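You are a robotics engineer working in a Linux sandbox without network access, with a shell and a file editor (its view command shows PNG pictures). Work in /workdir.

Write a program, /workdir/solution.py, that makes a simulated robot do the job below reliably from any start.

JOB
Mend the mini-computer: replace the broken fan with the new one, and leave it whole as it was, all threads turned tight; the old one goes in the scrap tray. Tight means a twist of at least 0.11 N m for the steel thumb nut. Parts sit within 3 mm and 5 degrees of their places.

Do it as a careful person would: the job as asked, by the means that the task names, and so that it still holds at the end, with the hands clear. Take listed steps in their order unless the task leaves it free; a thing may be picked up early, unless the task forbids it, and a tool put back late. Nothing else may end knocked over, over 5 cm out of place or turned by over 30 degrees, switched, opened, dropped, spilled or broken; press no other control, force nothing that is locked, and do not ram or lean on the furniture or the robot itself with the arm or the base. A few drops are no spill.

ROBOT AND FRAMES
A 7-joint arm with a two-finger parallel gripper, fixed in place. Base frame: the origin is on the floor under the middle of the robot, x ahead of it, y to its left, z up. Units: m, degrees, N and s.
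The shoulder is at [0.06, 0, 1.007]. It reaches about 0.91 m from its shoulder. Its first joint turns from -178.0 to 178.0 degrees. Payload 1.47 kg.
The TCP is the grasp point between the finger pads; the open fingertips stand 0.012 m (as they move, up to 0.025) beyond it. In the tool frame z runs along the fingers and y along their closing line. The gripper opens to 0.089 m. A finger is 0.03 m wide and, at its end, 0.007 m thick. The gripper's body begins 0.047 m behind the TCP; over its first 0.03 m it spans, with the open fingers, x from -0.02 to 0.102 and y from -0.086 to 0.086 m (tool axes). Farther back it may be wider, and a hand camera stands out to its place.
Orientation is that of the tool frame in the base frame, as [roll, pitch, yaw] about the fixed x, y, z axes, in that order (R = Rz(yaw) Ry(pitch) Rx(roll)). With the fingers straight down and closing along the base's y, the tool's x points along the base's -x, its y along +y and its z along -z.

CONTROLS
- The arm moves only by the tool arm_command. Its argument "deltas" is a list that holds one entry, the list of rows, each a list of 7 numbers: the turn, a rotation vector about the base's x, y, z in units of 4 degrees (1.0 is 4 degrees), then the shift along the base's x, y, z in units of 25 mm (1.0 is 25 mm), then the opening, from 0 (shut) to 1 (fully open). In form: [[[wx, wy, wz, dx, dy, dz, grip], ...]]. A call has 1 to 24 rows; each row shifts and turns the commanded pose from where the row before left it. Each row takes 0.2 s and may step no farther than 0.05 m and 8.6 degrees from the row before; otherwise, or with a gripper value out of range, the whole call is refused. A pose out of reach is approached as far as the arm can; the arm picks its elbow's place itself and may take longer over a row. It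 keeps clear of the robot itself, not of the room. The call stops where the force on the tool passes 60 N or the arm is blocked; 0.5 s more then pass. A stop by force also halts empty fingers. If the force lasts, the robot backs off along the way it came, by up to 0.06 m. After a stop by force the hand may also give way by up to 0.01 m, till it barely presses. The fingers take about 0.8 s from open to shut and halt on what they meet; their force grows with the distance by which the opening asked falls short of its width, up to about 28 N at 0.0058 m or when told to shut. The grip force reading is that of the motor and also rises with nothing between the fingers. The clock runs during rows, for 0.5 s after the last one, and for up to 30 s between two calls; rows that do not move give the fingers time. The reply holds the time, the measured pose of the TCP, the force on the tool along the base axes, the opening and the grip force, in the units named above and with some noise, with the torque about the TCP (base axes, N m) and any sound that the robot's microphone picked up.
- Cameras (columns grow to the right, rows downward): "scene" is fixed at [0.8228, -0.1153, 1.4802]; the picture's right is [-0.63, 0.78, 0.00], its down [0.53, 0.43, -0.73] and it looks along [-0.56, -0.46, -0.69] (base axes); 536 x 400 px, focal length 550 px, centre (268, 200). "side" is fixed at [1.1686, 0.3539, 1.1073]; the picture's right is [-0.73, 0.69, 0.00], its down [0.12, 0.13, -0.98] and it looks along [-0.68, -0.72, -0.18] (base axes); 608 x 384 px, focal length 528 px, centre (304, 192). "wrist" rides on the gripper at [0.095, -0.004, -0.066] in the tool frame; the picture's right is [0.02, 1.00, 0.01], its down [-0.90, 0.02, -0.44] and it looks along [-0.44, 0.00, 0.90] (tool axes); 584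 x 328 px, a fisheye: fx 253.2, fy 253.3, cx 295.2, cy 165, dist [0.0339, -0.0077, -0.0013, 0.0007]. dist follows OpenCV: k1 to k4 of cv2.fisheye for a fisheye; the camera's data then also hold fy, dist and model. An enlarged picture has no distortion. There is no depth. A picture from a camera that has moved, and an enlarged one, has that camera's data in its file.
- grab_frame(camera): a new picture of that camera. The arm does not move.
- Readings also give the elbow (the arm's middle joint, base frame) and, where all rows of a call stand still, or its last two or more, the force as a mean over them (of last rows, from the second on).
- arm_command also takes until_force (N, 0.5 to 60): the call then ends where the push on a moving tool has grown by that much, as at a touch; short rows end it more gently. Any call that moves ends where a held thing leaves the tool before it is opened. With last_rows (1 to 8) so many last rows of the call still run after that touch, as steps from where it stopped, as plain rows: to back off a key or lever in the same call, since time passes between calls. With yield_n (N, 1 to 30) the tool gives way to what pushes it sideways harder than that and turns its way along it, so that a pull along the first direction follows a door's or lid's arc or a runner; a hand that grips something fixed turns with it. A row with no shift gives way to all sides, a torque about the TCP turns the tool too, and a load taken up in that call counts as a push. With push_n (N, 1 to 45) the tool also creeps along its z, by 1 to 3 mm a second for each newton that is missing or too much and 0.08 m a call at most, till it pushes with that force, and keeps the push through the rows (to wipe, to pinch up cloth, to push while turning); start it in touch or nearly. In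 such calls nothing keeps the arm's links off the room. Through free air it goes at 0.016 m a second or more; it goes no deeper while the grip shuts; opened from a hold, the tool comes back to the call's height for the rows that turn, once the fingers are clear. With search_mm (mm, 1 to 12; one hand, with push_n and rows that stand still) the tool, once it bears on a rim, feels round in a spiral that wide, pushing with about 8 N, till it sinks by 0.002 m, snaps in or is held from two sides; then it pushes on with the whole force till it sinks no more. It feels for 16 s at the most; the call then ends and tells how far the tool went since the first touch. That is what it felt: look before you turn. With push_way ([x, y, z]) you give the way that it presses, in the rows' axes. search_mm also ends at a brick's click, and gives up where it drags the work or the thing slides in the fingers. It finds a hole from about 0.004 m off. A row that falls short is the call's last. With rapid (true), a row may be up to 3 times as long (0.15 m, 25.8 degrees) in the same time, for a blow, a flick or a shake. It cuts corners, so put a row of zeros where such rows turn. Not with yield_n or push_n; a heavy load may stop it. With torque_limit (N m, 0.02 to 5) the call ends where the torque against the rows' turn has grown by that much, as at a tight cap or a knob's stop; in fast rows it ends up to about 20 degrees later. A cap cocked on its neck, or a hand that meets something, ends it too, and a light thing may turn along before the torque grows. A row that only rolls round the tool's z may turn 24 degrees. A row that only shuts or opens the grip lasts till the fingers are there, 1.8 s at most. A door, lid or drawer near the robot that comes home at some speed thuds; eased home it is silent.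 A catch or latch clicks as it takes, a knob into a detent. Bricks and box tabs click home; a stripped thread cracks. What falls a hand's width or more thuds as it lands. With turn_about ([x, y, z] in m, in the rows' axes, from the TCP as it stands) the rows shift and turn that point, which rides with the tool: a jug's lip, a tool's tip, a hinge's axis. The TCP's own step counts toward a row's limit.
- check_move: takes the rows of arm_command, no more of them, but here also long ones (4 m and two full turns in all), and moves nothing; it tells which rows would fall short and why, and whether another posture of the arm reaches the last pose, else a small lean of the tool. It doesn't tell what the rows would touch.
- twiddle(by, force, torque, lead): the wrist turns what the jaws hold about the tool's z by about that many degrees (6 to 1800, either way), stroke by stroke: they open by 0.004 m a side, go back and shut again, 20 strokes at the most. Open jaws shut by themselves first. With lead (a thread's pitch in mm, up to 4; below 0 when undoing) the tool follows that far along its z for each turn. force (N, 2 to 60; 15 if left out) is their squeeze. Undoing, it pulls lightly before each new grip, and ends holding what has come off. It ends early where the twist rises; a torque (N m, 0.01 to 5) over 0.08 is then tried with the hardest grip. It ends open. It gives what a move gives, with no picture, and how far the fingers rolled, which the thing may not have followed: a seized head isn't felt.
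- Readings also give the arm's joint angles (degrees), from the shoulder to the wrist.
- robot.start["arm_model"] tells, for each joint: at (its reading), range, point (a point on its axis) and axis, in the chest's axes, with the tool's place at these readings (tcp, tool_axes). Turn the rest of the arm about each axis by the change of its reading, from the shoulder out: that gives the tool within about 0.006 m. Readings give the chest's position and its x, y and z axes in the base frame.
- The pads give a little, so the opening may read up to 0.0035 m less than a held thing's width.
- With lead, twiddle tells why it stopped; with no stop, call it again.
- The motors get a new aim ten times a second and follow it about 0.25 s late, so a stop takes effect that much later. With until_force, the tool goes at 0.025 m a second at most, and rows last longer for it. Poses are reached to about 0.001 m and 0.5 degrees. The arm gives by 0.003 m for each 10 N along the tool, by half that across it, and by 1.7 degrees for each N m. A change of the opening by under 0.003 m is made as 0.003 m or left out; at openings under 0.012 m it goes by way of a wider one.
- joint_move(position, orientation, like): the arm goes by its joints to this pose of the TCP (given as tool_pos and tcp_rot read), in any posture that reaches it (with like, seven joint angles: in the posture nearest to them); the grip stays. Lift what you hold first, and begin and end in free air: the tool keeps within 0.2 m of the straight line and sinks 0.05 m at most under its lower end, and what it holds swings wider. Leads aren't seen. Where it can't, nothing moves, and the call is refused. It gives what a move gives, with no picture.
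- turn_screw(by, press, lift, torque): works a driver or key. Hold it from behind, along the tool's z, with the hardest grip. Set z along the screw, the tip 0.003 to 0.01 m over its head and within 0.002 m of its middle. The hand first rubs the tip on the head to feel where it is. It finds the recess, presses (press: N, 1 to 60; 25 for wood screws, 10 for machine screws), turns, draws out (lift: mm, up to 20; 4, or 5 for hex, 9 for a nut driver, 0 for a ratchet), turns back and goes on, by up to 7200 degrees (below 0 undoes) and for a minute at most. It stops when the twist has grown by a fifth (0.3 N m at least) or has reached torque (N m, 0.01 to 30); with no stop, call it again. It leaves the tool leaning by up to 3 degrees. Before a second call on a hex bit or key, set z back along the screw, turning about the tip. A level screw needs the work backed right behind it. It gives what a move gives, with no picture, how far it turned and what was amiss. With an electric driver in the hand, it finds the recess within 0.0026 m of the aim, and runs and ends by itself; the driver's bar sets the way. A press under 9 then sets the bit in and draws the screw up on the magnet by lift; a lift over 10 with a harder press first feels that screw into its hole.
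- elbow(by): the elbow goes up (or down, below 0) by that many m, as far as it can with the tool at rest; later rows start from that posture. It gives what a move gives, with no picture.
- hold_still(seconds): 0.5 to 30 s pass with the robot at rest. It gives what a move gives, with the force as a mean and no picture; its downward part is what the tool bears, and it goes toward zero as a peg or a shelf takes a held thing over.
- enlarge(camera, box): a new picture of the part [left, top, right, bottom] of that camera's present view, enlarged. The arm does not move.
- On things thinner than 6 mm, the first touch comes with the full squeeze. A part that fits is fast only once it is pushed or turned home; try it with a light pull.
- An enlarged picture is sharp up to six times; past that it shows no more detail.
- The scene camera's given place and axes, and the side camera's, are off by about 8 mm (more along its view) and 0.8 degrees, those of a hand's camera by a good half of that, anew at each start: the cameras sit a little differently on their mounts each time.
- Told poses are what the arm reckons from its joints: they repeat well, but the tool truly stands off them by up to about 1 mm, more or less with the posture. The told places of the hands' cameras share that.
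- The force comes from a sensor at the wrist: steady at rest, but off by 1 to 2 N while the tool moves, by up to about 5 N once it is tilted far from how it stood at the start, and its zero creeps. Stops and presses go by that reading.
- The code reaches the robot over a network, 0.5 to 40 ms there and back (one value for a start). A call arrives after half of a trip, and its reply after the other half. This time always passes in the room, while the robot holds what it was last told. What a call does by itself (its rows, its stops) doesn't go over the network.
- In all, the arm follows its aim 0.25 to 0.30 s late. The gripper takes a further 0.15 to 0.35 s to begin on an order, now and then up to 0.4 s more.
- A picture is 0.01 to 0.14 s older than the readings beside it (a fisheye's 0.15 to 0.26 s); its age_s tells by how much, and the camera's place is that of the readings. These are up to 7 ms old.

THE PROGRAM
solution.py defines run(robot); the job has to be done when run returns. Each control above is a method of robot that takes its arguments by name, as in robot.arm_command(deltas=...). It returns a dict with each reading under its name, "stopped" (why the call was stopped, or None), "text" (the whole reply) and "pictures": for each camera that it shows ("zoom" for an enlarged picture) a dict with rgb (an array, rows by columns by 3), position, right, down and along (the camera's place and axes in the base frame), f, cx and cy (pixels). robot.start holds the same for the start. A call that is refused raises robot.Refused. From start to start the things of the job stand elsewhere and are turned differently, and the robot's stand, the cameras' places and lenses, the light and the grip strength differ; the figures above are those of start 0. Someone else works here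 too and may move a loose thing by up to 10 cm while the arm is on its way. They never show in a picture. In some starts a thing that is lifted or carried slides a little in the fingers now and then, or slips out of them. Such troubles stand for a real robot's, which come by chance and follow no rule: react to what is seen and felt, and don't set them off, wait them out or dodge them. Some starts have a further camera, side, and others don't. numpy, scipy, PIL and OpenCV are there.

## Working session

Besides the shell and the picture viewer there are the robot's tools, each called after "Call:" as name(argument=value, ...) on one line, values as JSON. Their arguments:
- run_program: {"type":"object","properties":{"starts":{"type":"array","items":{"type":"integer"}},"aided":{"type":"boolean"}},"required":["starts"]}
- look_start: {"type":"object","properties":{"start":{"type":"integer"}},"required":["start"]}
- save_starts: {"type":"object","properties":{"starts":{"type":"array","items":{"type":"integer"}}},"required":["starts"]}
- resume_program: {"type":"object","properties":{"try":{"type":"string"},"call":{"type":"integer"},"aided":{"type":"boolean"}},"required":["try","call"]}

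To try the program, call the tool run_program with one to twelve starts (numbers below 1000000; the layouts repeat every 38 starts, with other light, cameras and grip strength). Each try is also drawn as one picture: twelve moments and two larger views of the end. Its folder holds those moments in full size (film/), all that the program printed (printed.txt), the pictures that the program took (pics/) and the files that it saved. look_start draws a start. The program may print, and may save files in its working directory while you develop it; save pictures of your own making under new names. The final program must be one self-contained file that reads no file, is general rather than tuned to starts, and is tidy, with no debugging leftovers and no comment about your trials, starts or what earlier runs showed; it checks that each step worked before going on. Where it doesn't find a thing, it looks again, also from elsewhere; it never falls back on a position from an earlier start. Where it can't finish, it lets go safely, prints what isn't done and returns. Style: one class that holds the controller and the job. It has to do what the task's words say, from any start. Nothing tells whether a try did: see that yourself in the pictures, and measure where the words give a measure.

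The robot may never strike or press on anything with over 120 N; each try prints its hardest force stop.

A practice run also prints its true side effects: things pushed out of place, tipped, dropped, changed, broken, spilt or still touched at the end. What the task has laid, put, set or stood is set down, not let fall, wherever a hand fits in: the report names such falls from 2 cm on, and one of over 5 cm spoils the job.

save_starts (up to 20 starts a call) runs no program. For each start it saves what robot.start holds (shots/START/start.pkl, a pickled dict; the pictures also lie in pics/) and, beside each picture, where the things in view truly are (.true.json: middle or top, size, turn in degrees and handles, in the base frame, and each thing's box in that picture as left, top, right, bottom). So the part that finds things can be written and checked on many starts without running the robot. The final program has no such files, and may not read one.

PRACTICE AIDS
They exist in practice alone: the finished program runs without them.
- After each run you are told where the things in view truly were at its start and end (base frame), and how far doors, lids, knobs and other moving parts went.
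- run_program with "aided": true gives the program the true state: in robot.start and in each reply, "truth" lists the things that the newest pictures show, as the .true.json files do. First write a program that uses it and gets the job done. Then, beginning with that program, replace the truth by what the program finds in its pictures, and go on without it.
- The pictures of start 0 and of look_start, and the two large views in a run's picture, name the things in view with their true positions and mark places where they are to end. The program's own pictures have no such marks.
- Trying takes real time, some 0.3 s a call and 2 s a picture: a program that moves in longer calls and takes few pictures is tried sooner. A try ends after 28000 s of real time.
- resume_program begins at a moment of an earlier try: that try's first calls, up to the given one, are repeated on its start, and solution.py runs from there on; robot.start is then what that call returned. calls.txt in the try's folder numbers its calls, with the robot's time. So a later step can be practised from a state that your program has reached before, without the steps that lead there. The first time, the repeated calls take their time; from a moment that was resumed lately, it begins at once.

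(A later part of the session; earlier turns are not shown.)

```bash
        return self.look(around(thing, thing.T, 0.015))

    def inspect(self, thing):
        """Measures a thing near where it was last seen; tells whether it is there."""
        return measure(self.look_at(thing), thing)

    def find(self, thing):
        """Looks for a thing from high above, where it was last seen and then all over the mat."""
        last, centre = thing.T, self.plan[MAP_COUNT, MAP_COUNT]
        aside = heading(self.bearing(centre) + 90)
        spots = [centre + k * aside for k in (-0.12, 0.12, 0, -0.3, 0.3)]
        if last is not None:
            spots.insert(0, at_height(last, self.table)[:3, 3])
        turns = np.arange(0, thing.period or 1, np.degrees(0.003 / np.hypot(*thing.half)))
        twins = [other.T[:3, 3] for other in self.things
                 if other.name == thing.name and other is not thing]
        self.set_opening(FULL_OPENING)
        for spot in spots:
            self.travel(self.bird_pose(spot, 0.33))
            view = self.look(spot + box_corners(0.17, 0.17, [0]))
            guesses = [guess for level in thing.levels for guess in search(
                view, thing, pose(spot + UP * level), 0.22, turns, keep=3)
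                if all(np.linalg.norm((guess.T[:3, 3] - twin)[:2]) > 0.015 for twin in twins)]
            for guess in sorted(guesses, key=lambda guess: -guess.score)[:3]:
                if guess.score > 0.55:
                    thing.T = fit([view], thing, guess.T, RESTING).T
                    if last is not None and thing.period:
                        turn = yaw_of(last) - yaw_of(thing.T)
                        thing.T = thing.T @ pose(yaw=turn - wrap(turn, thing.period))
                    if self.inspect(thing):
                        return
                    thing.T = last
        raise InterruptedError(f"the {thing.name} is not to be seen")

    def locate(self, thing):
        if thing.T is None or not self.inspect(thing):
            self.find(thing)

    def check_hold(self, view):
        """Measures how the held thing sits in the fingers."""
        thing, expected = self.held, view.tool @ self.in_hand
        doubt = GRIPPED * ([1] * 6 if thing.period else [1, 1, 0.1, 0, 0, 0])
        best = fit([view], thing, expected, doubt)
        if best.quality < SURE:
            raise InterruptedError(f"the {thing.name} is not to be seen in the fingers")
        self.in_hand = inverse(view.tool) @ best.T
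        view.blocks += [best.T @ box for box in thing.blocks]

    # ------------------------------------------------------------ taking and setting down

    def grip_pose(self, thing, lean):
        """The tool's pose in the frame of a thing that it grips."""
        tips = thing.tips + 0.012 * np.sin(np.radians(lean))
        return hand_pose((0, 0, tips), 0, lean) @ pose((0, 0, -tip_length(thing.width)))

    def grasp(self, thing, goal=None):
        """The best of the tool's poses for taking a thing: clear, in reach and upright."""
        hull, heights = self.hull(thing.width + 0.014), self.heights(0.004, thing)
        inside = heights[tuple(self.cells(thing.T[:3, 3]))] > 0
        options = []
        for turn in np.arange(0, 360, thing.period or 30):
            for lean in range(0, 30, 3):
                grip = self.grip_pose(thing, lean)
                T = thing.T @ pose(yaw=turn) @ grip
                reach = self.stretch(T) + (0 if goal is None else self.stretch(goal @ grip))
                cost = lean + 1500 * reach + 2 * max(0, abs(self.roll(T)) - 125)
                cost += 15 * (turn > 0) if thing.period == 180 else 0.02 * abs(self.roll(T))
                if not inside:
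                    cost += 5000 * max(0, self.sunk(T, hull, heights))
                    cost += 500 * max(0, self.sunk(T, hull, self.unknown))
                options.append((cost, T))
        return min(options, key=lambda option: option[0])[1]

    def close_on(self, thing):
        self.set_opening(0.0)
        if abs(self.now["grip_width"] - thing.width) > 0.0025:
            self.set_opening(max(self.now["grip_width"], thing.width) + 0.01)
            raise InterruptedError(f"the fingers missed the {thing.name}")

    def reach_round(self, thing, T):
        """Brings the fingers down on both sides of a thing."""
        self.set_opening(thing.width + 0.014)
        self.travel(T)
        self.settle(shifted(T, UP * (thing.top - thing.tips + 0.004)), step=0.015)
        if self.lower(T[2, 3], force=5, step=0.002):
            raise InterruptedError(f"something is in the way to the {thing.name}")
        self.settle(T)

    def take_up(self, thing):
        """Notes that the thing now rides with the tool, its x along the fingers' faces."""
        turn = yaw_of(self.tool) - yaw_of(thing.T)
        seen = inverse(self.tool) @ thing.T @ pose(yaw=turn)
        self.held, self.in_hand = thing, shifted(seen, (0, -seen[1, 3], 0))

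    def pick(self, thing, goal):
        self.reach_round(thing, self.grasp(thing, goal))
        self.close_on(thing)
        self.take_up(thing)
        self.rise(0.016, step=0.002)

    def carry(self, goal):
        """Brings the held thing over the goal and returns a picture of both."""
        self.travel(goal @ inverse(self.in_hand))
        points = around(self.held, self.tool @ self.in_hand, 0.012)
        return self.look(np.vstack([points, around(self.held, goal, 0.012)]))

    def lower_onto(self, goal, above):
        """Lowers the held thing till it rests; tells how high over the goal that is."""
        T = goal @ inverse(self.in_hand)
        self.settle(shifted(T, UP * above), step=0.012)
        if not self.lower(T[2, 3] - 0.008):
            raise InterruptedError(f"the {self.held.name} has come to rest on nothing")
        return self.tool[2, 3] - T[2, 3]

    def release(self):
        thing, self.held = self.held, None
        thing.T = self.tool @ self.in_hand
        self.set_opening(thing.width + 0.009)
        self.rise(thing.top - thing.tips + 0.008, step=0.006)
        self.travel(self.aim)

    def parking_place(self, thing, keep_off=None):
        """A pose on the bare mat with room for the thing and the hand, near to where it is."""
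        heights = self.heights(0.008, thing)
        free = self.mat & (heights == 0)
        if keep_off is not None:
            free &= np.any(np.abs(apply(inverse(keep_off), self.plan)[..., :2]) > 1.05, axis=-1)
        room = ndimage.distance_transform_edt(free) * MAP_CELL
        spots = self.plan[::2, ::2][free[::2, ::2]]
        outline = apply(thing.blocks[-1], np.mgrid[-1:1:7j, -1:1:7j, 0:1].reshape(3, -1).T)
        far = np.linalg.norm((spots - self.shoulder)[:, :2], axis=1)
        base = np.linalg.norm((spots - thing.T[:3, 3])[:, :2], axis=1)
        base += 3 * np.maximum(0, far - 0.67) + 3 * np.maximum(0, 0.36 - far) + 9 * (far > 0.74)
        wanted = 0.025 if thing is self.cover else 0.045
        yaws, costs = yaw_of(self.case.T) + np.arange(-120, 61, 15), []
        for yaw in yaws:
            i, j = self.cells(spots[:, None] + apply(pose(yaw=yaw), outline)).T
            cramped = np.maximum(0, 1 - room[i, j] / wanted)
            costs.append(base + 0.6 * cramped.max(axis=0) ** 2 + 2 * cramped.mean(axis=0)
                         + 5 * np.any(heights[i, j] > 0, axis=0)
                         + 0.0005 * abs(yaw - yaw_of(self.case.T)))
        costs = np.array(costs)
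        hull, grip = self.hull(thing.width + 0.014), self.grip_pose(thing, 0)
        for index in np.argsort(costs, axis=None)[:3000]:
            turn, spot = np.unravel_index(index, costs.shape)
            T = pose(spots[spot], yaws[turn])
            if self.sunk(T @ grip, hull, np.maximum(heights, self.unknown)) < 0 and \
                    abs(self.roll(T)) < 120 and self.stretch(T @ self.grip_pose(thing, 15)) == 0:
                return T
        raise InterruptedError(f"there is no room for the {thing.name}")

    def put_aside(self, thing):
        if self.held is not thing:
            self.locate(thing)
            if thing.T[2, 3] < self.table + 0.004:
                return
        for_cover = None
        if not thing.period:
            for_cover = self.parking_place(self.cover) @ self.cover.blocks[-1]
        goal = self.parking_place(thing, for_cover)
        if self.held is not thing:
            self.pick(thing, goal)
        self.check_hold(self.carry(goal))
        if self.lower_onto(goal, 0.006) > 0.003:
            self.mat &= np.linalg.norm(self.plan - goal[:3, 3], axis=-1) > 0.03
            raise InterruptedError(f"something lies where the {thing.name} was to go")
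        self.release()

    # ------------------------------------------------------------ getting to know the place

    def find_computer(self):
        """Finds the cover from two places high above it; returns its pose and its scale."""
        level = self.robot.start["tool_pos"][2] - 0.25
        scene = make_view(self.robot.grab_frame(camera="scene")["pictures"]["scene"])
        pixel = dark_spot(scene)
        guess = on_plane(scene, scene.centre if pixel is None else pixel, level)
        aside = heading(self.bearing(guess) + 90)
        for spot in (guess + k * aside for k in (0, 0.2, -0.2, 0.4, -0.4)):
            T, bearing = self.bird_pose(spot, 0.38), self.bearing(spot)
            angles = Rotation.from_matrix(T[:3, :3]).as_euler("xyz", degrees=True)
            self.now = self.robot.joint_move(position=T[:3, 3].tolist(), orientation=angles.tolist(),
                                             like=[float(bearing), 10, 0, 90, 0, 50, 0])
            self.aim = T
            first = self.look(spot + box_corners(0.2, 0.2, [0]))
            match = search(first, make_cover(1, 1, False), pose(spot), 0.18,
                           bearing + np.arange(-90, 90, 3), np.geomspace(0.74, 1.36, 17))[0]
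            match = fit_cover([first], match.T, match.scale)
            if match.quality < SURE:
                continue
            seen = match.T[:3, 3]
            way = aside * np.sign(aside @ (seen - first.T[:3, 3]))
            self.move(shifted(T, 0.1 * way), hold=2)
            second = self.look(seen + box_corners(0.17, 0.17, [0]))
            outline = make_cover(match.scale, 1, False)
            other = fit_cover([second], search(second, outline, match.T, 0.04, [0])[0].T, match.scale)
            if other.quality >= SURE:
                base = (second.T - first.T)[:3, 3]
                depth = base @ base / (base @ (base - other.T[:3, 3] + seen))
                place = first.T[:3, 3] + depth * (seen - first.T[:3, 3])
                yaw = self.bearing(place) + wrap(yaw_of(match.T) - self.bearing(place), 180)
                return pose(place, yaw), match.scale * depth
        raise InterruptedError("the computer is not to be seen")

    def feel_height(self, point, yaw):
        """The height of the surface near a point, by a touch with the shut fingers."""
        self.set_opening(0.0)
        T = hand_pose(point + UP * (tip_length(0) + 0.022), yaw)
        self.move(at_height(T, self.aim[2, 3]))
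        self.move(T, step=0.02)
        if not self.lower(T[2, 3] - 0.045):
            raise InterruptedError("the fingers feel nothing where a surface was seen")
        height = self.tool[2, 3] - tip_length(0)
        self.rise(0.09)
        self.set_opening(FULL_OPENING)
        return height

    def correct_mount(self, change):
        self.correction, self.mount = self.correction @ change, self.mount @ change

    def calibrate(self, T, scale):
        """Learns how the camera truly sits on the hand, from looks at the cover and a touch."""
        centre, views = T[:3, 3], []
        bearing = self.bearing(centre)
        for roll, aside, height in ((0, 0.06, 0.13), (0, -0.06, 0.13), (-105, 0, 0.09),
                                    (0, 0, 0.09), (105, 0, 0.09)):
            point = centre + aside * heading(bearing + 90) + UP * height
            self.move(self.within_reach(hand_pose(point, bearing + roll)), hold=2)
            views.append(self.look(around(make_cover(scale, 1), T, 0.012)))
        result = fit_cover(views, T, scale, MOUNT)
        if result.quality < SURE:
            raise InterruptedError("the looks at the cover don't agree")
        self.correct_mount(result.mount)
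        spots = apply(result.T, np.array([[0, 0.052, 0], [0, -0.052, 0]]) * result.scale)
        spot = min(spots, key=lambda point: np.linalg.norm(point - self.shoulder)) + UP * PLATE / 1000
        higher = self.feel_height(spot, yaw_of(T)) - spot[2]
        self.correct_mount(inverse(self.mount) @ pose((0, 0, -higher)) @ self.mount)
        return shifted(result.T, UP * (higher + PLATE / 1000)), result.scale

    def map_mat(self, views):
        """Maps the bare mat, and takes whatever else stands on it to rise steeply from it."""
        self.plan[..., 2] = self.table
        mat = np.zeros(self.plan.shape[:2], bool)
        for view in views:
            colour, pixels = mat_colour(view.rgb), project(view, self.plan)
            if colour is not None:
                mat |= mat_mask(colours_at(view, pixels, 1.0), colour) & in_picture(view, pixels)
        self.mat = largest(ndimage.binary_opening(mat, iterations=2) | (self.heights(0.012) > 0))
        outline = cv2.convexHull(cv2.findNonZero(self.mat.astype(np.uint8)))
        inside = cv2.fillConvexPoly(np.zeros(mat.shape, np.uint8), outline, 1)
        depth = ndimage.distance_transform_edt(~self.mat) * MAP_CELL
        self.unknown = np.maximum(0, 2 * depth - 0.01) * inside

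    def find_tray(self, views):
        """The tray's size isn't known beforehand: it is that of the big red patch on the mat."""
        grid, red = self.plan + UP * 0.023, np.ones(self.mat.shape, bool)
        for view in views:
            red &= chroma(colours_at(view, project(view, grid), 1.0))[..., 0] < -0.5
        patch = largest(ndimage.binary_opening(red & (self.unknown > 0), iterations=2))
        if patch.sum() * MAP_CELL ** 2 < 0.002:
            raise InterruptedError("the scrap tray is not to be seen")
        spot = self.plan[patch].mean(axis=0)
        self.travel(self.bird_pose(spot, 0.27))
        view = self.look(spot + box_corners(0.12, 0.12, [0]))
        match = search(view, make_tray(1), pose(spot), 0.04, np.arange(0, 90, 3),
                       np.geomspace(0.75, 1.3, 19))[0]
        result = fit([view], make_tray(match.scale), match.T, RESTING * [1, 1, 0, 0, 0, 1], scale=0.05)
        if result.quality < SURE:
            raise InterruptedError("the scrap tray's rim is not to be seen")
        self.tray = make_tray(match.scale * result.scale)
        self.tray.T, self.tray.levels = result.T, [0]
        self.things.append(self.tray)

    def make_computer(self, top, s):
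        """The models of the computer's parts, from the pose of the cover's top face."""
        h = (top[2, 3] - self.table) / (RIM + PLATE) * 1000
        self.mm = np.array([s, s, h]) / 1000
        self.case, self.cover, self.clamp = make_case(s, h), make_cover(s, h), make_clamp(s, h)
        self.old_fan = make_fan("broken fan", s, h, BRIGHT)
        self.new_fan = make_fan("new fan", s, h, BLUE)
        self.nuts, self.stud = [make_nut(s, h), make_nut(s, h)], make_stud(s, h)
        self.things = [self.case, self.cover, self.clamp, self.old_fan, self.new_fan, *self.nuts]
        self.case.T = at_height(top, self.table)
        self.cover.home = pose(self.mm * (0, 0, RIM))
        for nut, stud in zip(self.nuts, STUDS):
            nut.home = pose(self.mm * (*stud, RIM + PLATE))
        for thing in (self.cover, *self.nuts):
            thing.T = self.case.T @ thing.home
        for thing in self.things:
            thing.levels = [0]

    def survey(self):
        top, scale = self.calibrate(*self.find_computer())
        self.table = top[2, 3] - (RIM + PLATE) / 1000
        centre = at_height(top, self.table)[:3, 3]
        self.plan = plan_grid(centre, MAP_COUNT, MAP_CELL)
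        self.make_computer(top, scale)
        views = []
        for turn in (110, -110):
            self.travel(self.bird_pose(centre + 0.14 * heading(self.bearing(centre) + turn), 0.42))
            views.append(self.look())
        self.map_mat(views)
        spot = self.parking_place(self.nuts[0])
        self.travel(hand_pose(spot[:3, 3] + UP * 0.14, yaw_of(spot)))
        self.table = self.feel_height(spot[:3, 3], yaw_of(spot))
        self.make_computer(top, scale)
        self.map_mat(views)
        self.find_tray(views)
        self.find(self.new_fan)
        self.map_mat(views)

    # ------------------------------------------------------------ the nuts

    def plan_strokes(self, nut, place):
        """The lean and the half width of the widest strokes that the arm can make at a place."""
        bearing = self.bearing(place)
        for lean, swing in [(0, 108)] + [(lean, 48) for lean in range(3, 30, 3)]:
            ends = [pose(place, bearing + k * swing) @ self.grip_pose(nut, lean) for k in (1, -1)]
            if max(map(self.stretch, ends)) < 0.005:
                break
        return lean, swing

    def wind(self, nut, degrees, lead=0.0, pace=18.0, **options):
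        """Turns the hand about the nut's axis; above zero is the way that undoes."""
        if self.aim[2, 2] > -0.999:
            pace = min(pace, 5.0)
        count, axis = int(abs(degrees) / pace) + 1, nut.T[:3, 3]
        poses = [pose(axis + UP * lead * angle, angle) @ pose(-axis) @ self.aim
                 for angle in np.arange(1, count + 1) * degrees / count]
        start = self.roll(self.aim)
        stopped = self.follow(poses, rapid=pace > 8, **options)
        nut.T = shifted(nut.T, UP * lead * (self.roll(self.aim) - start))
        return stopped

    def begin_stroke(self, nut, way):
        """Swings the open fingers round the nut to where a stroke that way begins."""
        lean, swing = self.plan_strokes(nut, nut.T[:3, 3])
        yaw = self.bearing(nut.T[:3, 3]) - way * swing
        T = pose(nut.T[:3, 3], yaw) @ self.grip_pose(nut, lean)
        self.set_opening(nut.width + 0.009)
        self.wind(nut, self.roll(T) - self.roll(self.aim))
        self.settle(T)

    def centre_on(self, nut, way):
        """Finds the nut's axis from both ends of a stroke, so that the camera's errors cancel."""
        lean, swing = self.plan_strokes(nut, nut.T[:3, 3])
        yaw = self.bearing(nut.T[:3, 3]) + way * min(swing, 72)
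        self.reach_round(nut, pose(nut.T[:3, 3], yaw) @ self.grip_pose(nut, lean))
        views = [self.look(around(nut, nut.T, 0.008))]
        self.begin_stroke(nut, way)
        views.append(self.look(around(nut, nut.T, 0.008)))
        result = fit(views, nut, nut.T, UNKNOWN * [1, 1, 1, 0, 0, 0], (0.002, 0.001, 0.001))
        if result.quality >= SURE / 2:
            nut.T = result.T

    def holds_fast(self, unloaded):
        """Tries what the fingers grip with a light pull."""
        rest = self.aim
        for _ in range(4):
            self.rise(0.001, hold=3)
            if self.force[2] < unloaded - 1.8:
                self.move(rest)
                return True
        return False

    def locate_closed_case(self):
        on_case = inverse(self.case.T) @ self.cover.T
        before = self.case.T
        self.locate(self.cover)
        self.case.T = self.cover.T @ inverse(on_case)
        for nut in self.nuts:
            if self.on_stud(nut, before):
                nut.T = self.case.T @ inverse(before) @ nut.T

    def on_stud(self, nut, case):
        off = inverse(case @ nut.home) @ nut.T
        return self.held is not nut and np.hypot(*off[:2, 3]) < 0.008 and abs(off[2, 3]) < 0.008

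    def remove_nut(self, nut):
        if self.on_stud(nut, self.case.T):
            self.locate_closed_case()
            self.locate(nut)
            self.centre_on(nut, 1)
            swing = self.plan_strokes(nut, nut.T[:3, 3])[1]
            for _ in range(3600 // (2 * swing)):
                self.begin_stroke(nut, 1)
                unloaded = self.force[2]
                self.close_on(nut)
                self.wind(nut, 2 * swing, LEAD)
                if not self.holds_fast(unloaded):
                    break
            else:
                raise InterruptedError("the nut doesn't come off")
            nut.T = shifted(nut.T, UP * 0.004)
            self.take_up(nut)
        self.put_aside(nut)

    def start_nut(self, nut):
        """Sets a nut on its stud and turns it till the thread has caught."""
        if self.held is not nut:
            self.locate_closed_case()
            self.locate(nut)
        place = (self.case.T @ nut.home)[:3, 3]
        swing = self.plan_strokes(nut, place)[1]
        seat = pose(place, self.bearing(place) + swing)
        if self.held is not nut:
            self.pick(nut, seat)
        for shift in TRIAL_SHIFTS:
            view = self.carry(seat)
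            self.check_hold(view)
            stud = fit([view], self.stud, search(view, self.stud, seat, 0.002, [0])[0].T,
                       RESTING * [1, 1, 0, 0, 0, 0], (0.0005, 0.0004))
            goal = (stud.T if stud.quality >= SURE else seat) @ pose((*shift, 0))
            unloaded = self.force[2]
            gap = self.lower_onto(goal, self.stud.top + 0.003)
            nut.T = shifted(goal, UP * gap)
            self.rise(-0.0008)
            self.wind(nut, -2 * swing, LEAD, pace=8)
            if self.holds_fast(unloaded):
                self.held = None
                return
        raise InterruptedError("the nut's thread doesn't catch")

    def tighten(self, nut):
        """Runs a nut down, then turns on slowly till the pads slip or the twist is ample."""
        swing = self.plan_strokes(nut, nut.T[:3, 3])[1]
        for _ in range(3600 // (2 * swing)):
            self.begin_stroke(nut, -1)
            self.close_on(nut)
            if self.wind(nut, -2 * swing, LEAD, torque_limit=0.08):
                self.begin_stroke(nut, -1)
                unloaded, twists = self.now["torque"][2], []
                self.close_on(nut)
                for _ in range(16):
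                    self.wind(nut, -6, pace=3)
                    twists.append(self.now["torque"][2] - unloaded)
                    if np.mean(twists[-4:]) > 2 * TIGHT:
                        break
                print("twists", np.round(twists, 2))
                if np.mean(twists[-8:]) >= TIGHT:
                    self.take_up(nut)
                    self.release()
                    return
        raise InterruptedError("the nut doesn't come tight")

    def fasten(self, nut):
        self.start_nut(nut)
        self.tighten(nut)

    # ------------------------------------------------------------ inside the case

    def learn_seat(self, thing, height):
        """Finds a part in the open case and notes where it belongs."""
        self.locate(self.case)
        view = self.look(around(self.case, self.case.T, 0.005))
        guess = search(view, thing, self.case.T @ pose(self.mm * (0, 0, height)), 0.06, [0])[0]
        result = fit([view], thing, guess.T, RESTING)
        if result.quality < SURE or not measure(view, self.case):
            raise InterruptedError(f"the {thing.name} is not to be seen in the case")
        thing.T, thing.home = result.T, pose((inverse(self.case.T) @ result.T)[:3, 3])
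        self.new_fan.home = thing.home

    def scrap(self, thing):
        if self.held is not thing:
            self.locate(self.tray)
            self.locate(thing)
        place = self.tray.T[:3, 3] + UP * 0.004
        goals = [pose(place, yaw_of(self.tray.T) + turn) for turn in range(0, 360, 90)]
        hull, heights = self.hull(thing.width + 0.009), self.heights(0.004, self.tray)
        grip = self.grip_pose(thing, 0)
        goal = min(goals, key=lambda T: abs(self.roll(T)) + 10 * max(0, abs(self.roll(T)) - 130)
                   + 1e5 * max(0, self.sunk(T @ grip, hull, heights) + 0.002)
                   + 1e4 * max(0, self.sunk(T @ grip, hull, self.unknown)))
        if self.held is not thing:
            self.pick(thing, goal)
        self.travel(goal @ inverse(self.in_hand))
        view = self.look(around(self.tray, self.tray.T, 0.01))
        self.check_hold(view)
        in_tray = inverse(self.tray.T) @ goal
        if not measure(view, self.tray):
            self.put_aside(thing)
            raise InterruptedError("the scrap tray is no longer where it was")
        if self.lower_onto(self.tray.T @ in_tray, 0.028) > 0.006:
            raise InterruptedError(f"the {thing.name} doesn't reach the tray's floor")
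        self.release()

    def press_home(self):
        """Presses the held part down, a little harder each time, till it snaps in."""
        rest, unloaded = self.aim, self.force
        for _ in range(14):
            push = self.force - unloaded
            if push[2] > 44:
                break
            self.move(shifted(self.aim, (*(push[:2] * 0.00012), -0.0015)), step=0.0008, hold=3)
            if self.now.get("heard"):
                break
        self.move(at_height(rest, self.tool[2, 3]), step=0.003, hold=2)

    def install(self, thing):
        if self.held is not thing:
            self.locate(self.case)
            self.locate(thing)
            self.pick(thing, self.case.T @ thing.home)
        for shift in TRIAL_SHIFTS:
            self.travel(self.case.T @ thing.home @ inverse(self.in_hand))
            view = self.look(np.vstack([around(self.case, self.case.T, 0.005)[4:],
                                        around(thing, self.tool @ self.in_hand, 0.008)]))
            self.check_hold(view)
            if thing is not self.cover and not measure(view, self.case):
                break
            gap = self.lower_onto(self.case.T @ thing.home @ pose((*shift, 0)), 0.012)
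            if gap < (0.003 if thing is self.clamp else 0.0015):
                if thing is self.clamp:
                    self.press_home()
                self.release()
                return self.check_seat(thing)
        self.put_aside(thing)
        raise InterruptedError(f"the {thing.name} doesn't go in")

    def check_seat(self, thing):
        view = self.look_at(self.case)
        if (thing is self.cover or measure(view, self.case)) and measure(view, thing):
            off = inverse(self.case.T @ thing.home) @ thing.T
            if np.linalg.norm(off[:3, 3]) < 0.0025 and tilt_of(off) < 2.5:
                return
        raise InterruptedError(f"the {thing.name} doesn't sit in its place")

    # ------------------------------------------------------------ the job

    def recover(self):
        """Gets the hand into free air after a step was disturbed."""
        self.now = self.robot.hold_still(seconds=1.0)
        if self.held and abs(self.now["grip_width"] - self.held.width) > 0.004:
            self.held.T, self.held = at_height(self.tool @ self.in_hand, self.table), None
        if not self.held:
            self.set_opening(max(self.opening, self.now["grip_width"] + 0.009))
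        self.rise(0.02, step=0.005)

    def attempt(self, step, *arguments):
        for _ in range(5):
            try:
                step(*arguments)
                return True
            except (InterruptedError, self.robot.Refused) as trouble:
                print(f"Trying again: {trouble}")
                self.recover()
        return False

    def work(self):
        if not self.attempt(self.survey):
            return
        steps = [(self.remove_nut, self.nuts[0]), (self.remove_nut, self.nuts[1]),
                 (self.put_aside, self.cover), (self.learn_seat, self.clamp, FAN_SEAT + FAN_HEIGHT),
                 (self.put_aside, self.clamp), (self.learn_seat, self.old_fan, FAN_SEAT),
                 (self.scrap, self.old_fan), (self.install, self.new_fan),
                 (self.install, self.clamp), (self.install, self.cover),
                 (self.fasten, self.nuts[0]), (self.fasten, self.nuts[1])]
        for step in steps:
            if not self.attempt(*step):
                print("Not done:", step[0].__name__, step[1].name)
                return
        self.rise(0.08)
        print("Done.")


def run(robot):
    FanJob(robot).work()
E
cat >> src/things.py <<'E'


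def around(thing, T, margin):
    return apply(T, box_corners(*(thing.half + margin), [0, thing.face]))


def measure(view, thing):
    """Renews a resting thing's pose from a view; tells whether it was found near the old one."""
    step = np.degrees(1.5 * thing.cell / np.hypot(*thing.half))
    turns = np.arange(-6, 7) * step if thing.period else [0]
    guess = search(view, thing, thing.T, 0.015, turns)[0]
    result = fit([view], thing, guess.T, RESTING * [1, 1, 1, 1, 1, thing.period > 0])
    if result.quality >= SURE and result.seen > 0.2:
        thing.T = result.T
        return True
    return False


def fit_cover(views, T, scale, mount=None):
    """Fits the cover at the height of T, its size too: first by its outline, then by its slots."""
    change = np.eye(4)
    for slots, reaches in ((False, (0.012, 0.008, 0.004, 0.002)), (True, (0.0015, 0.001, 0.0006))):
        result = fit(views, make_cover(scale, 1, slots), T, RESTING * [2, 2, 0, 0, 0, 1],
                     reaches[0 if mount is not None else -2:], 0.05, mount)
        T, scale, change = result.T, scale * result.scale, change @ result.mount
        for view in views:
            view.T = view.T @ result.mount
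    return SimpleNamespace(T=T, scale=scale, mount=change, quality=result.quality)
E
cat > dev/hook.py <<'E'


# ======== DEV HOOK ========
import pickle, traceback, time, sys
np.set_printoptions(precision=2,suppress=True,linewidth=250)
_L=open('log.txt','w'); _D=dict(depth=0,job=None,n=0,truth={},fits=[],views=[])
def _vec(T): return np.r_[T[:3,3]*1000,Rotation.from_matrix(T[:3,:3]).as_rotvec(degrees=True)]
def _p(T): return '(%.1f %.1f %.1f y%.1f t%.1f)'%(*T[:3,3]*1000,yaw_of(T),min(tilt_of(T),180-tilt_of(T)))
def _log(*a):
    j=_D['job']; print('%6.1f'%(j.now['t'] if j else 0),' '*_D['depth'],*a,file=_L,flush=True)
def _s(a):
    if hasattr(a,'name'): return a.name
    if hasattr(a,'rgb'): return 'view%s'%getattr(a,'n','')
    if isinstance(a,np.ndarray) and a.shape==(4,4): return _p(a)
    if isinstance(a,float): return '%.4f'%a
    if isinstance(a,(list,tuple)): return '['+' '.join(map(_s,a))+']'
    return str(a)
def _wrap(name,after=None,before=True):
    f=getattr(FanJob,name,None)
    if f is None: return
    def g(self,*a,**k):
        _D['job']=self
        if before: _log(name,*map(_s,a),k or '')
        _D['depth']+=1
        try: r=f(self,*a,**k)
        except Exception as e:
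            if not getattr(e,'seen',0): _log('!!!',name,repr(e)); e.seen=1
            raise
        finally: _D['depth']-=1
        if after: _log('=',name,*([] if before else map(_s,a)),'->',_s(r),after(self,*a))
        return r
    g.__name__=name; setattr(FanJob,name,g)
_st=lambda j,*a:'tool %s F%s Tq%s w%.1f ff%.0f'%(_p(j.tool),j.force,j.now['torque'],j.now['grip_width']*1000,j.now['finger_force'])
for _n in 'survey find locate pick put_aside remove_nut start_nut tighten learn_seat scrap install check_seat recover find_tray centre_on release stand_up let_go'.split(): _wrap(_n)
for _n in 'find_computer calibrate feel_height parking_place'.split(): _wrap(_n,lambda j,*a:'corr %s'%_vec(j.correction),False)
for _n in 'lower_onto wind holds_fast close_on press_home'.split(): _wrap(_n,_st,False)
_wrap('settle',lambda j,T,*a:'err %s F%s'%(np.r_[(j.tool-T)[:3,3]*1000,rotation_between(T,j.tool)],j.force),False)
_wrap('check_hold',lambda j,*a:'in_hand %s'%_vec(np.diag([1.,-1,-1,1])@j.in_hand),False)
_wrap('take_up',lambda j,*a:'in_hand %s'%_vec(np.diag([1.,-1,-1,1])@j.in_hand),False)
_wrap('make_computer',lambda j,*a:'mm %s table %.4f'%((j.mm*1e5),j.table),False)
_look=FanJob.look
def _look2(self,*a):
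    v=_look(self,*a); v.n=_D['call']; _D['views'].append(dict(n=v.n,T=v.T,tool=v.tool,w=self.now['grip_width'],truth=_D.get('last'))); return v
FanJob.look=_look2
_NAMES={'cover':'vented cover','case':'mini computer','clamp':'blue fan clamp','nut':'steel thumb nut'}
_fit=fit
def fit(views,thing,T,doubt,*a,**k):
    r=_fit(views,thing,T,doubt,*a,**k); tr=''
    c=[t for t in _D.get('last') or [] if t['name']==_NAMES.get(thing.name,thing.name) and 'centre' in t]
    if c:
        t=min(c,key=lambda t:np.linalg.norm(np.array(t['centre'])-r.T[:3,3]))
        tr='TRUE d%s dyaw %.1f tilt %s'%(((np.r_[t['centre'][:2],t['foot_top_z'][0]]-r.T[:3,3])*1000).round(1),wrap(t['yaw']-yaw_of(r.T),thing.period or 360),t.get('tilt'))
    _log('fit',thing.name,[getattr(v,'n',0) for v in views],'q%.2f seen%.2f'%(r.quality,r.seen),_p(r.T),'d',_vec(inverse(T)@r.T),tr)
    _D['fits'].append(dict(name=thing.name,views=[(v.n,v.T,list(v.blocks)) for v in views],T0=T,T=r.T,q=r.quality,doubt=doubt,mm=getattr(_D['job'],'mm',None),by=sys._getframe(1).f_code.co_name))
    return r
_search=search
def search(view,thing,T,*a,**k):
    t=time.process_time(); r=_search(view,thing,T,*a,**k); t=time.process_time()-t
    if t>0.3 or r[0].score<0.6 or thing.name=='stud': _log('search',thing.name,view.n,['%.2f %s'%(g.score,_p(g.T)) for g in r],'from',_p(T),'%.1fs'%t)
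    return r
class _R:
    def __init__(s,r): s.r=r; s.start=r.start; s.Refused=r.Refused; _D['call']=0
    def __getattr__(s,n):
        def f(**k):
            rep=getattr(s.r,n)(**k); _D['call']+=1
            if rep.get('pictures'): _D['last']=rep.get('truth')
            if rep.get('heard') or (rep.get('stopped') and 'changed by as much' not in rep['stopped']): _log('##',_D['call'],n,rep.get('heard'),rep.get('stopped'),rep.get('tool_pos'),rep.get('contact_force'),rep.get('grip_width'))
            if _D.get('verbose') and 'tool_pos' in rep: _log('   .',_D['call'],rep['tool_pos'],rep.get('mean force',rep['contact_force']),rep['torque'],rep['grip_width'])
            return rep
        return f
_press=FanJob.press_home
def _press2(self,*a):
    _D['verbose']=1
    try: return _press(self,*a)
    finally: _D['verbose']=0
FanJob.press_home=_press2
_print=print
def print(*a,**k):
    if 'file' in k: return _print(*a,**k)
    _log('PRINT',*a); _print(*a)
def run(robot):
    j=FanJob(_R(robot)); _D['job']=j
    try: j.work()
    except Exception: _log(traceback.format_exc()); _print(traceback.format_exc()[-600:])
    pickle.dump(dict(fits=_D['fits'],views=_D['views'],mat=getattr(j,'mat',None),unknown=getattr(j,'unknown',None),plan0=None if j.plan is None else j.plan[0,0]),open('dev.pkl','wb'))
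    _print('t',j.now['t'],'calls',_D['call'])
E
cat > dev/build.sh <<'E'
cd /workdir; cat src/geom.py src/scene0.py src/edges.py src/things.py src/job.py > solution.py
[ "$1" = final ] || cat dev/hook.py >> solution.py
python -c "import ast;ast.parse(open('solution.py').read())"; wc -l solution.py
E
sed -i 's/for _ in range(5):\n            try/X/' src/job.py; python - <<'E'
s=open('/workdir/src/job.py').read()
s=s.replace("""        for _ in range(5):
            try:""","""        for _ in range(TRIES):
            try:""").replace("SURE = 0.6 ","TRIES = 2\nSURE = 0.6 ")
open('/workdir/src/job.py','w').write(s)
E
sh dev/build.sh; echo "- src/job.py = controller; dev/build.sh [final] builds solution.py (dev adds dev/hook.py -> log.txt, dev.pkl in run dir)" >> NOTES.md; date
```

```text
1343 solution.py
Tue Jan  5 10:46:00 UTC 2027
```

Call:
run_program(starts=[0,1], aided=true)

```text
start 0: the program ran to its end; ended at 1338 s after 923 calls; force stops 0; side effects: none; picture: runs/013_start0/film.png
truly, at the start (base frame, m): new fan middle [0.436, -0.435, 0.732], turned 69.0 degrees; vented cover middle [0.358, -0.54, 0.79], turned 162.0 degrees; steel thumb nut middle [0.438, -0.51, 0.791], turned -126.0 degrees; steel thumb nut middle [0.279, -0.57, 0.79], turned 162.0 degrees; scrap top [0.145, -0.576, 0.728], turned 162.0 degrees; mini computer middle [0.358, -0.54, 0.755], turned 162.0 degrees
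truly, at the end (base frame, m): new fan middle [0.378, -0.545, 0.753], turned 71.0 degrees; vented cover middle [0.36, -0.538, 0.79], turned 161.0 degrees; steel thumb nut middle [0.439, -0.51, 0.79], turned -145.0 degrees; steel thumb nut middle [0.28, -0.567, 0.79], turned -43.0 degrees; broken fan middle [0.144, -0.577, 0.736], turned 72.0 degrees; scrap top [0.145, -0.576, 0.728], turned 162.0 degrees; mini computer middle [0.36, -0.538, 0.755], turned 161.0 degrees; scrap tray middle [0.145, -0.576, 0.736], turned 162.0 degrees; leaflet middle [0.425, -0.78, 0.849], turned 176.0 degrees; white plug middle [-0.016, -0.491, 0.73], turned -38.0 degrees; black plug middle [-0.076, -0.388, 0.731], turned -91.0 degrees
Trying again: something is in the way to the new fan
twists [0.11 0.12 0.22 0.28 0.21 0.27]
twists [0.14 0.1  0.15 0.11 0.17 0.38 0.28]
Done.
t 1338.2 calls 923

start 1: the program ran to its end; ended at 1382 s after 936 calls; force stops 0; side effects: none; picture: runs/013_start1/film.png
truly, at the start (base frame, m): new fan middle [0.226, -0.413, 0.755], turned -122.0 degrees; vented cover middle [0.482, -0.473, 0.822], turned 178.0 degrees; steel thumb nut middle [0.561, -0.415, 0.823], turned 178.0 degrees; steel thumb nut middle [0.402, -0.531, 0.823], turned 178.0 degrees; scrap top [0.247, -0.541, 0.751], turned -163.0 degrees; scrap tray middle [0.247, -0.541, 0.76], turned -163.0 degrees; mini computer middle [0.482, -0.473, 0.782], turned 178.0 degrees; white plug middle [0.009, -0.492, 0.753], turned -32.0 degrees; black plug middle [-0.036, -0.343, 0.753], turned -83.0 degrees
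truly, at the end (base frame, m): new fan middle [0.505, -0.473, 0.78], turned -92.0 degrees; vented cover middle [0.481, -0.472, 0.822], turned 178.0 degrees; steel thumb nut middle [0.561, -0.413, 0.823], turned 6.0 degrees; steel thumb nut middle [0.402, -0.53, 0.823], turned 46.0 degrees; broken fan middle [0.246, -0.539, 0.759], turned 107.0 degrees; scrap top [0.247, -0.541, 0.751], turned -163.0 degrees; mini computer middle [0.482, -0.472, 0.782], turned 178.0 degrees; leaflet middle [0.392, -0.75, 0.884], turned -178.0 degrees; scrap tray middle [0.247, -0.541, 0.76], turned -163.0 degrees; white plug middle [0.009, -0.492, 0.753], turned -32.0 degrees
twists [0.17 0.15 0.25 0.2  0.1  0.08 0.09 0.19 0.17 0.15 0.14 0.09 0.14 0.25 0.13 0.15]
twists [0.16 0.16 0.23 0.21 0.2  0.03 0.11 0.   0.22 0.21 0.12 0.13 0.05 0.22 0.24 0.04]
Done.
t 1382.5 calls 936
```

```bash
cd /workdir; cp src/job.py dev/job_v1.py; grep -v -E "settle|= wind|holds_fast|close_on nut" runs/013_start0/log.txt | sed -E 's/ +/ /g; s/ d \[[^]]*\]//' | cut -c1-190 | head -130
```

```text
 0.0 survey 
 5.6 search cover 5 ['0.98 (367.1 -546.2 720.7 y-19.2 t0.0)'] from (322.1 -541.2 720.7 y0.0 t0.0) 0.9s
 5.6 fit cover [5] q0.98 seen0.66 (366.6 -546.6 720.7 y-17.8 t0.0) TRUE d[-8.6 6.6 57.3] dyaw -0.2 tilt 0
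 5.6 fit cover [5] q0.99 seen0.86 (366.5 -546.5 720.7 y-17.8 t0.0) TRUE d[-8.5 6.5 57.3] dyaw -0.2 tilt 0
 9.2 fit cover [8] q0.98 seen0.66 (351.4 -553.8 720.7 y-17.9 t0.0) TRUE d[ 6.6 13.8 57.3] dyaw -0.1 tilt 0
 9.2 fit cover [8] q0.99 seen0.86 (351.3 -553.7 720.7 y-17.9 t0.0) TRUE d[ 6.7 13.7 57.3] dyaw -0.1 tilt 0
 9.2 = find_computer -> [(360.2 -545.7 775.7 y-17.8 t0.0) 0.8941] corr [0. 0. 0. 0. 0. 0.]
 29.3 fit cover [11, 14, 17, 20, 23] q0.94 seen0.61 (358.7 -540.3 775.7 y-17.7 t0.0) TRUE d[-0.7 0.3 2.3] dyaw -0.3 tilt 0
 29.3 fit cover [11, 14, 17, 20, 23] q0.95 seen0.80 (358.7 -540.3 775.7 y-17.7 t0.0) TRUE d[-0.7 0.3 2.3] dyaw -0.3 tilt 0
 44.6 = feel_height [ 0.37 -0.5 0.78] -17.7845 -> 0.7813 corr [-1.07 -0.07 -0.87 -0.8 0.02 -0.14]
 44.6 = calibrate (360.2 -545.7 775.7 y-17.8 t0.0) 0.8941 -> [(358.7 -540.3 781.3 y-17.7 t0.0) 0.8937] corr [-1.09 1.11 -3.27 -0.8 0.02 -0.14]
 44.6 = make_computer (358.7 -540.3 781.3 y-17.7 t0.0) 0.8937 -> None mm [ 89.37 89.37 100. ] table 0.7233
 51.6 = parking_place nut -> (510.7 -476.3 723.3 y-17.7 t0.0) corr [-1.09 1.11 -3.27 -0.8 0.02 -0.14]
 69.3 = feel_height [ 0.51 -0.48 0.72] -17.6711 -> 0.7255 corr [-1.09 1.11 -3.27 -0.8 0.02 -0.14]
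 69.3 = make_computer (358.7 -540.3 781.3 y-17.7 t0.0) 0.8937 -> None mm [89.37 89.37 96.21] table 0.7255
 69.3 find_tray [view33 view36] 
 73.7 fit scrap tray [47] q1.00 seen1.00 (144.8 -576.0 725.5 y72.2 t0.0) TRUE d[ 0.2 -0. -0.5] dyaw -0.2 tilt 0
 73.7 find new fan 
 77.8 search new fan 51 ['0.51 (434.6 -436.4 725.5 y68.0 t0.0)', '0.39 (377.6 -513.4 725.5 y72.5 t0.0)', '0.37 (456.6 -743.4 725.5 y77.1 t0.0)'] from (253.6 -598.4 725.5 y0.0 t0.0) 0.7s
 81.9 search new fan 54 ['1.00 (435.7 -435.3 725.5 y68.0 t0.0)', '0.39 (374.7 -331.3 725.5 y81.6 t0.0)', '0.37 (334.7 -565.3 725.5 y72.5 t0.0)'] from (463.7 -482.3 725.5 y0.0 t0.0) 0.7s
 81.9 fit new fan [54] q1.00 seen0.74 (435.7 -435.6 725.6 y69.2 t0.0) TRUE d[ 0.3 0.6 -0.6] dyaw -0.2 tilt 0
 89.2 fit new fan [58] q1.00 seen0.74 (436.0 -435.0 725.4 y69.3 t0.0) TRUE d[-0. 0. -0.4] dyaw -0.3 tilt 0
 89.2 remove_nut nut 
 89.2 locate cover 
 94.2 fit cover [62] q0.95 seen0.83 (358.6 -540.2 778.3 y-17.7 t0.0) TRUE d[-0.6 0.2 -0.3] dyaw -0.3 tilt 0
 94.2 locate nut 
 97.1 fit nut [65] q1.00 seen1.00 (437.1 -509.4 780.3 y-17.7 t0.0) TRUE d[ 0.9 -0.6 1.7] dyaw -108.3 tilt 0
 97.1 centre_on nut 1 
 129.2 fit nut [81, 90] q1.00 seen1.00 (437.9 -510.3 781.5 y-17.7 t0.0) TRUE d[0.1 0.3 0.5] dyaw -108.3 tilt 0
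 259.1 = take_up nut -> None in_hand [ 0.1 0. -30.85 -0.1 -0.1 0. ]
 259.1 put_aside nut 
 259.1 = parking_place cover -> (566.7 -468.3 725.5 y-92.7 t0.0) corr [-1.09 1.11 -3.27 -0.8 0.02 -0.14]
 259.1 = parking_place nut (566.7 -468.3 727.0 y-92.7 t89.9) -> (350.7 -404.3 725.5 y-17.7 t0.0) corr [-1.09 1.11 -3.27 -0.8 0.02 -0.14]
 265.4 fit nut [177] q1.00 seen1.00 (351.0 -403.7 736.5 y-17.3 t0.2) TRUE d[-0. -0.3 0.5] dyaw -108.7 tilt 0
 265.4 = check_hold view177 -> None in_hand [ -0.84 0.11 -31.75 -0.1 -0.1 0. ]
 275.4 = lower_onto (350.7 -404.3 725.5 y-17.7 t0.0) 0.0060 -> -0.0018 tool (350.9 -404.6 755.5 y-17.9 t0.3) F[ 0.3 -0.4 0.8] Tq[0.08, 0.06, 0.0] w14.9 ff28
 275.4 release 
 281.0 remove_nut nut 
 281.0 locate cover 
 286.9 fit cover [194] q0.94 seen0.83 (358.6 -540.5 778.4 y-17.7 t0.0) TRUE d[-0.6 0.5 -0.4] dyaw -0.3 tilt 0
 286.9 locate nut 
 290.6 fit nut [197] q1.00 seen1.00 (279.2 -569.6 779.5 y-17.7 t0.0) TRUE d[-0.2 -0.4 1.5] dyaw 179.7 tilt 0
 290.6 centre_on nut 1 
 322.9 fit nut [213, 222] q0.95 seen1.00 (279.3 -570.6 780.8 y-17.7 t0.0) TRUE d[-0.3 0.6 0.2] dyaw 179.7 tilt 0
 496.7 = take_up nut -> None in_hand [ 0.48 0. -30.51 -0.1 0.1 -0. ]
 496.7 put_aside nut 
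 496.7 = parking_place cover -> (566.7 -468.3 725.5 y-92.7 t0.0) corr [-1.09 1.11 -3.27 -0.8 0.02 -0.14]
 496.7 = parking_place nut (566.7 -468.3 727.0 y-92.7 t89.9) -> (230.7 -476.3 725.5 y-17.7 t0.0) corr [-1.09 1.11 -3.27 -0.8 0.02 -0.14]
 502.9 fit nut [336] q0.98 seen1.00 (229.6 -476.2 736.3 y-17.5 t0.1) TRUE d[-0.6 0.2 -0.3] dyaw -91.5 tilt 0
 502.9 = check_hold view336 -> None in_hand [ -0.73 0.1 -31.58 -0.1 0.1 -0. ]
 512.8 = lower_onto (230.7 -476.3 725.5 y-17.7 t0.0) 0.0060 -> -0.0010 tool (231.3 -477.1 756.1 y-17.5 t0.1) F[ 0.3 -0.1 0.4] Tq[0.04, 0.05, -0.01] w15.1 ff28
 512.8 release 
 518.4 put_aside cover 
 518.4 locate cover 
 524.1 fit cover [353] q0.95 seen0.83 (358.7 -540.4 778.4 y-17.8 t0.0) TRUE d[-0.7 0.4 -0.4] dyaw -0.2 tilt 0
 524.1 = parking_place cover None -> (566.7 -468.3 725.5 y-92.7 t0.0) corr [-1.09 1.11 -3.27 -0.8 0.02 -0.14]
 524.1 pick cover (566.7 -468.3 725.5 y-92.7 t0.0) 
 542.5 = close_on cover -> None tool (359.0 -539.9 808.9 y-17.8 t0.1) F[ 0.07 -0.1 0.25] Tq[0.03, -0.03, -0.01] w8.9 ff28
 542.5 = take_up cover -> None in_hand [ -0.05 0. -30.55 -0. -0.1 -0. ]
 551.5 fit cover [372] q0.94 seen0.56 (565.9 -468.2 737.4 y-92.3 t0.3) TRUE d[ 0.1 0.2 -0.4] dyaw 0.3 tilt 0
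 551.5 = check_hold view372 -> None in_hand [ -0.16 0.1 -30.87 0.03 -0.01 0.1 ]
 561.7 = lower_onto (566.7 -468.3 725.5 y-92.7 t0.0) 0.0060 -> -0.0006 tool (566.9 -469.6 755.8 y-93.0 t0.1) F[ 0.1 -0.2 1.1] Tq[-0.15, -0.08, -0.02] w8.9 ff28
 561.7 release 
 567.6 learn_seat clamp 37 
 567.6 locate case 
 574.4 fit case [389] q0.86 seen0.55 (358.8 -540.3 725.8 y-17.8 t0.0) TRUE d[-0.8 0.3 -0.8] dyaw -0.2 tilt 0
 575.5 fit clamp [391] q0.77 seen0.50 (377.2 -546.2 761.0 y-17.8 t0.0) TRUE d[-0.2 0.2 -1. ] dyaw -0.2 tilt 0
 575.5 fit case [391] q0.84 seen0.55 (358.8 -540.3 725.7 y-17.8 t0.0) TRUE d[-0.8 0.3 -0.7] dyaw -0.2 tilt 0
 575.5 put_aside clamp 
 575.5 locate clamp 
 577.9 fit clamp [394] q0.87 seen0.50 (377.8 -546.3 760.5 y-17.8 t0.0) TRUE d[-0.8 0.3 -0.5] dyaw -0.2 tilt 0
 577.9 = parking_place clamp None -> (214.7 -404.3 725.5 y-2.8 t0.0) corr [-1.09 1.11 -3.27 -0.8 0.02 -0.14]
 577.9 pick clamp (214.7 -404.3 725.5 y-2.8 t0.0) 
 594.0 = close_on clamp -> None tool (377.9 -546.3 789.8 y-17.9 t0.2) F[ 0.26 -0.02 0.12] Tq[0.03, 0.02, -0.02] w10.8 ff28
 594.0 = take_up clamp -> None in_hand [ -0.11 0. -29.31 0.2 -0. 0. ]
 594.0 ## 407 arm_command pop None [0.3781, -0.5462, 0.806] [0.4, -0.1, -0.3] 0.0108
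 602.5 fit clamp [412] q0.97 seen0.31 (214.6 -404.9 737.1 y-2.8 t0.3) TRUE d[ 0.4 -0.1 -0.1] dyaw -0.2 tilt 0
 602.5 = check_hold view412 -> None in_hand [ -0.96 0.16 -30.08 0.24 0.43 0.01]
 612.2 = lower_onto (214.7 -404.3 725.5 y-2.8 t0.0) 0.0060 -> -0.0008 tool (215.5 -404.8 754.8 y-2.9 t0.6) F[0.3 0.2 0.2] Tq[-0.04, 0.06, 0.0] w10.8 ff28
 612.2 release 
 617.8 learn_seat broken fan 22 
 617.8 locate case 
 623.7 fit case [429] q0.86 seen0.55 (358.6 -539.4 726.0 y-17.8 t0.0) TRUE d[-0.6 0.4 -1. ] dyaw -0.2 tilt 0
 624.8 fit broken fan [431] q0.94 seen0.74 (377.3 -545.4 746.8 y-17.7 t0.0) TRUE d[-0.3 0.4 -0.8] dyaw -0.3 tilt 0
 624.8 fit case [431] q0.85 seen0.55 (358.5 -539.4 726.0 y-17.7 t0.0) TRUE d[-0.5 0.4 -1. ] dyaw -0.3 tilt 0
 624.8 scrap broken fan 
 624.8 locate scrap tray 
 628.5 fit scrap tray [434] q1.00 seen0.75 (144.7 -579.0 724.6 y72.2 t0.0) TRUE d[0.3 3. 0.4] dyaw -0.2 tilt 0
 628.5 locate broken fan 
 632.2 fit broken fan [437] q0.99 seen0.74 (377.6 -545.5 746.5 y-17.7 t0.0) TRUE d[-0.6 0.5 -0.5] dyaw -0.3 tilt 0
 632.2 pick broken fan (144.7 -579.0 728.6 y-107.8 t0.0) 
 652.3 = close_on broken fan -> None tool (377.9 -545.3 771.9 y-17.7 t0.1) F[ 0.08 -0.03 0.2 ] Tq[0.02, 0.02, -0.01] w53.5 ff27
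 652.3 = take_up broken fan -> None in_hand [ -0.27 0. -25.45 -0.1 0.1 -0. ]
 661.0 fit broken fan [458] q0.84 seen0.70 (144.9 -578.4 758.8 y-107.7 t0.0) TRUE d[0.1 0.4 0.2] dyaw -0.3 tilt 0
 661.0 = check_hold view458 -> None in_hand [ -0.69 0.15 -26.18 -0.12 0.23 0.04]
 661.0 fit scrap tray [458] q1.00 seen0.36 (144.9 -576.9 724.3 y72.2 t0.0) TRUE d[0.1 0.9 0.7] dyaw -0.2 tilt 0
 675.5 = lower_onto (144.9 -576.9 728.3 y-107.8 t0.0) 0.0280 -> 0.0002 tool (144.1 -578.0 754.7 y-108.0 t0.4) F[0.4 0.5 1. ] Tq[-0.03, 0.02, -0.01] w53.5 ff28
 675.5 release 
 681.3 install new fan 
 681.3 locate case 
 688.3 fit case [476] q0.85 seen0.55 (358.6 -539.4 726.0 y-17.7 t0.0) TRUE d[-0.6 0.4 -1. ] dyaw -0.3 tilt 0
 688.3 locate new fan 
 693.5 fit new fan [480] q1.00 seen0.74 (435.9 -435.9 725.4 y69.3 t0.0) TRUE d[ 0.1 0.9 -0.4] dyaw -0.3 tilt 0
 693.5 pick new fan (377.5 -545.4 746.8 y-17.7 t0.0) 
 706.3 !!! pick InterruptedError('something is in the way to the new fan')
 706.3 PRINT Trying again: something is in the way to the new fan
 706.3 recover 
 711.0 install new fan 
 711.0 locate case 
 717.8 fit case [498] q0.88 seen0.55 (358.7 -539.2 725.6 y-17.7 t0.0) TRUE d[-0.7 0.2 -0.6] dyaw -0.3 tilt 0
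 717.8 locate new fan 
 723.1 search new fan 502 ['0.18 (419.9 -446.9 725.4 y71.6 t0.0)'] from (435.9 -435.9 725.4 y69.3 t0.0) 0.0s
 723.1 fit new fan [502] q0.10 seen0.74 (418.3 -446.7 725.2 y71.1 t0.0) TRUE d[-5.3 57.7 -0.2] dyaw 1.9 tilt 0
 723.1 find new fan 
 727.3 search new fan 505 ['0.99 (412.9 -388.9 725.5 y72.5 t0.0)', '0.48 (305.9 -483.9 725.5 y68.0 t0.0)', '0.47 (278.9 -583.9 725.5 y72.5 t0.0)'] from (435.9 -435.9 725.5 y0.0 t0.0) 0.7s
 727.3 fit new fan [505] q1.00 seen0.74 (413.3 -389.5 725.6 y72.6 t0.0) TRUE d[-0.3 0.5 -0.6] dyaw 0.4 tilt 0
 731.6 fit new fan [508] q1.00 seen0.74 (414.3 -389.4 725.8 y72.6 t0.0) TRUE d[-1.3 0.4 -0.8] dyaw 0.4 tilt 0
 731.6 pick new fan (377.5 -545.2 746.4 y-17.7 t0.0) 
 750.4 = close_on new fan -> None tool (414.3 -389.9 751.3 y-17.4 t0.1) F[0.25 0.04 0.33] Tq[0.0, 0.05, -0.01] w53.5 ff28
 750.4 = take_up new fan -> None in_hand [ -0.16 0. -25.46 -0.1 -0.1 0. ]
 758.5 fit new fan [528] q0.90 seen0.70 (376.9 -545.1 788.8 y-17.4 t0.3) TRUE d[-0.9 0.1 0.2] dyaw 0.4 tilt 0
 758.5 = check_hold view528 -> None in_hand [ -0.88 0.13 -26.46 -0.09 0.15 0.05]
 758.5 fit case [528] q0.83 seen0.39 (358.9 -539.5 725.7 y-17.7 t0.0) TRUE d[-0.9 0.5 -0.7] dyaw -0.3 tilt 0
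 768.9 = lower_onto (377.8 -545.5 746.5 y-17.7 t0.0) 0.0120 -> 0.0041 tool (377.9 -545.8 777.0 y-17.5 t0.3) F[0.1 0.7 0.3] Tq[-0.01, 0.08, -0.03] w53.5 ff28
 772.8 fit new fan [540] q0.91 seen0.70 (378.0 -545.8 789.6 y-17.4 t0.3) TRUE d[ 0. -0.2 -0.6] dyaw 0.4 tilt 1
 772.8 = check_hold view540 -> None in_hand [ -0.93 0.12 -26.5 -0.08 0.18 0.06]
 772.8 fit case [540] q0.76 seen0.39 (360.9 -540.1 725.8 y-17.7 t0.0) TRUE d[-2.9 1.1 -0.8] dyaw -0.3 tilt 0
 783.1 = lower_onto (379.7 -546.1 746.5 y-17.7 t0.0) 0.0120 -> 0.0049 tool (380.5 -546.8 778.0 y-17.4 t0.2) F[0.2 0.3 0.7] Tq[-0.02, 0.01, 0.0] w53.5 ff28
 787.0 fit new fan [552] q0.94 seen0.70 (380.3 -546.3 789.1 y-17.3 t0.4) TRUE d[-0.3 0.3 -0.1] dyaw 0.3 tilt 0
 787.0 = check_hold view552 -> None in_hand [ -0.99 0.12 -26.56 -0.07 0.22 0.06]
```

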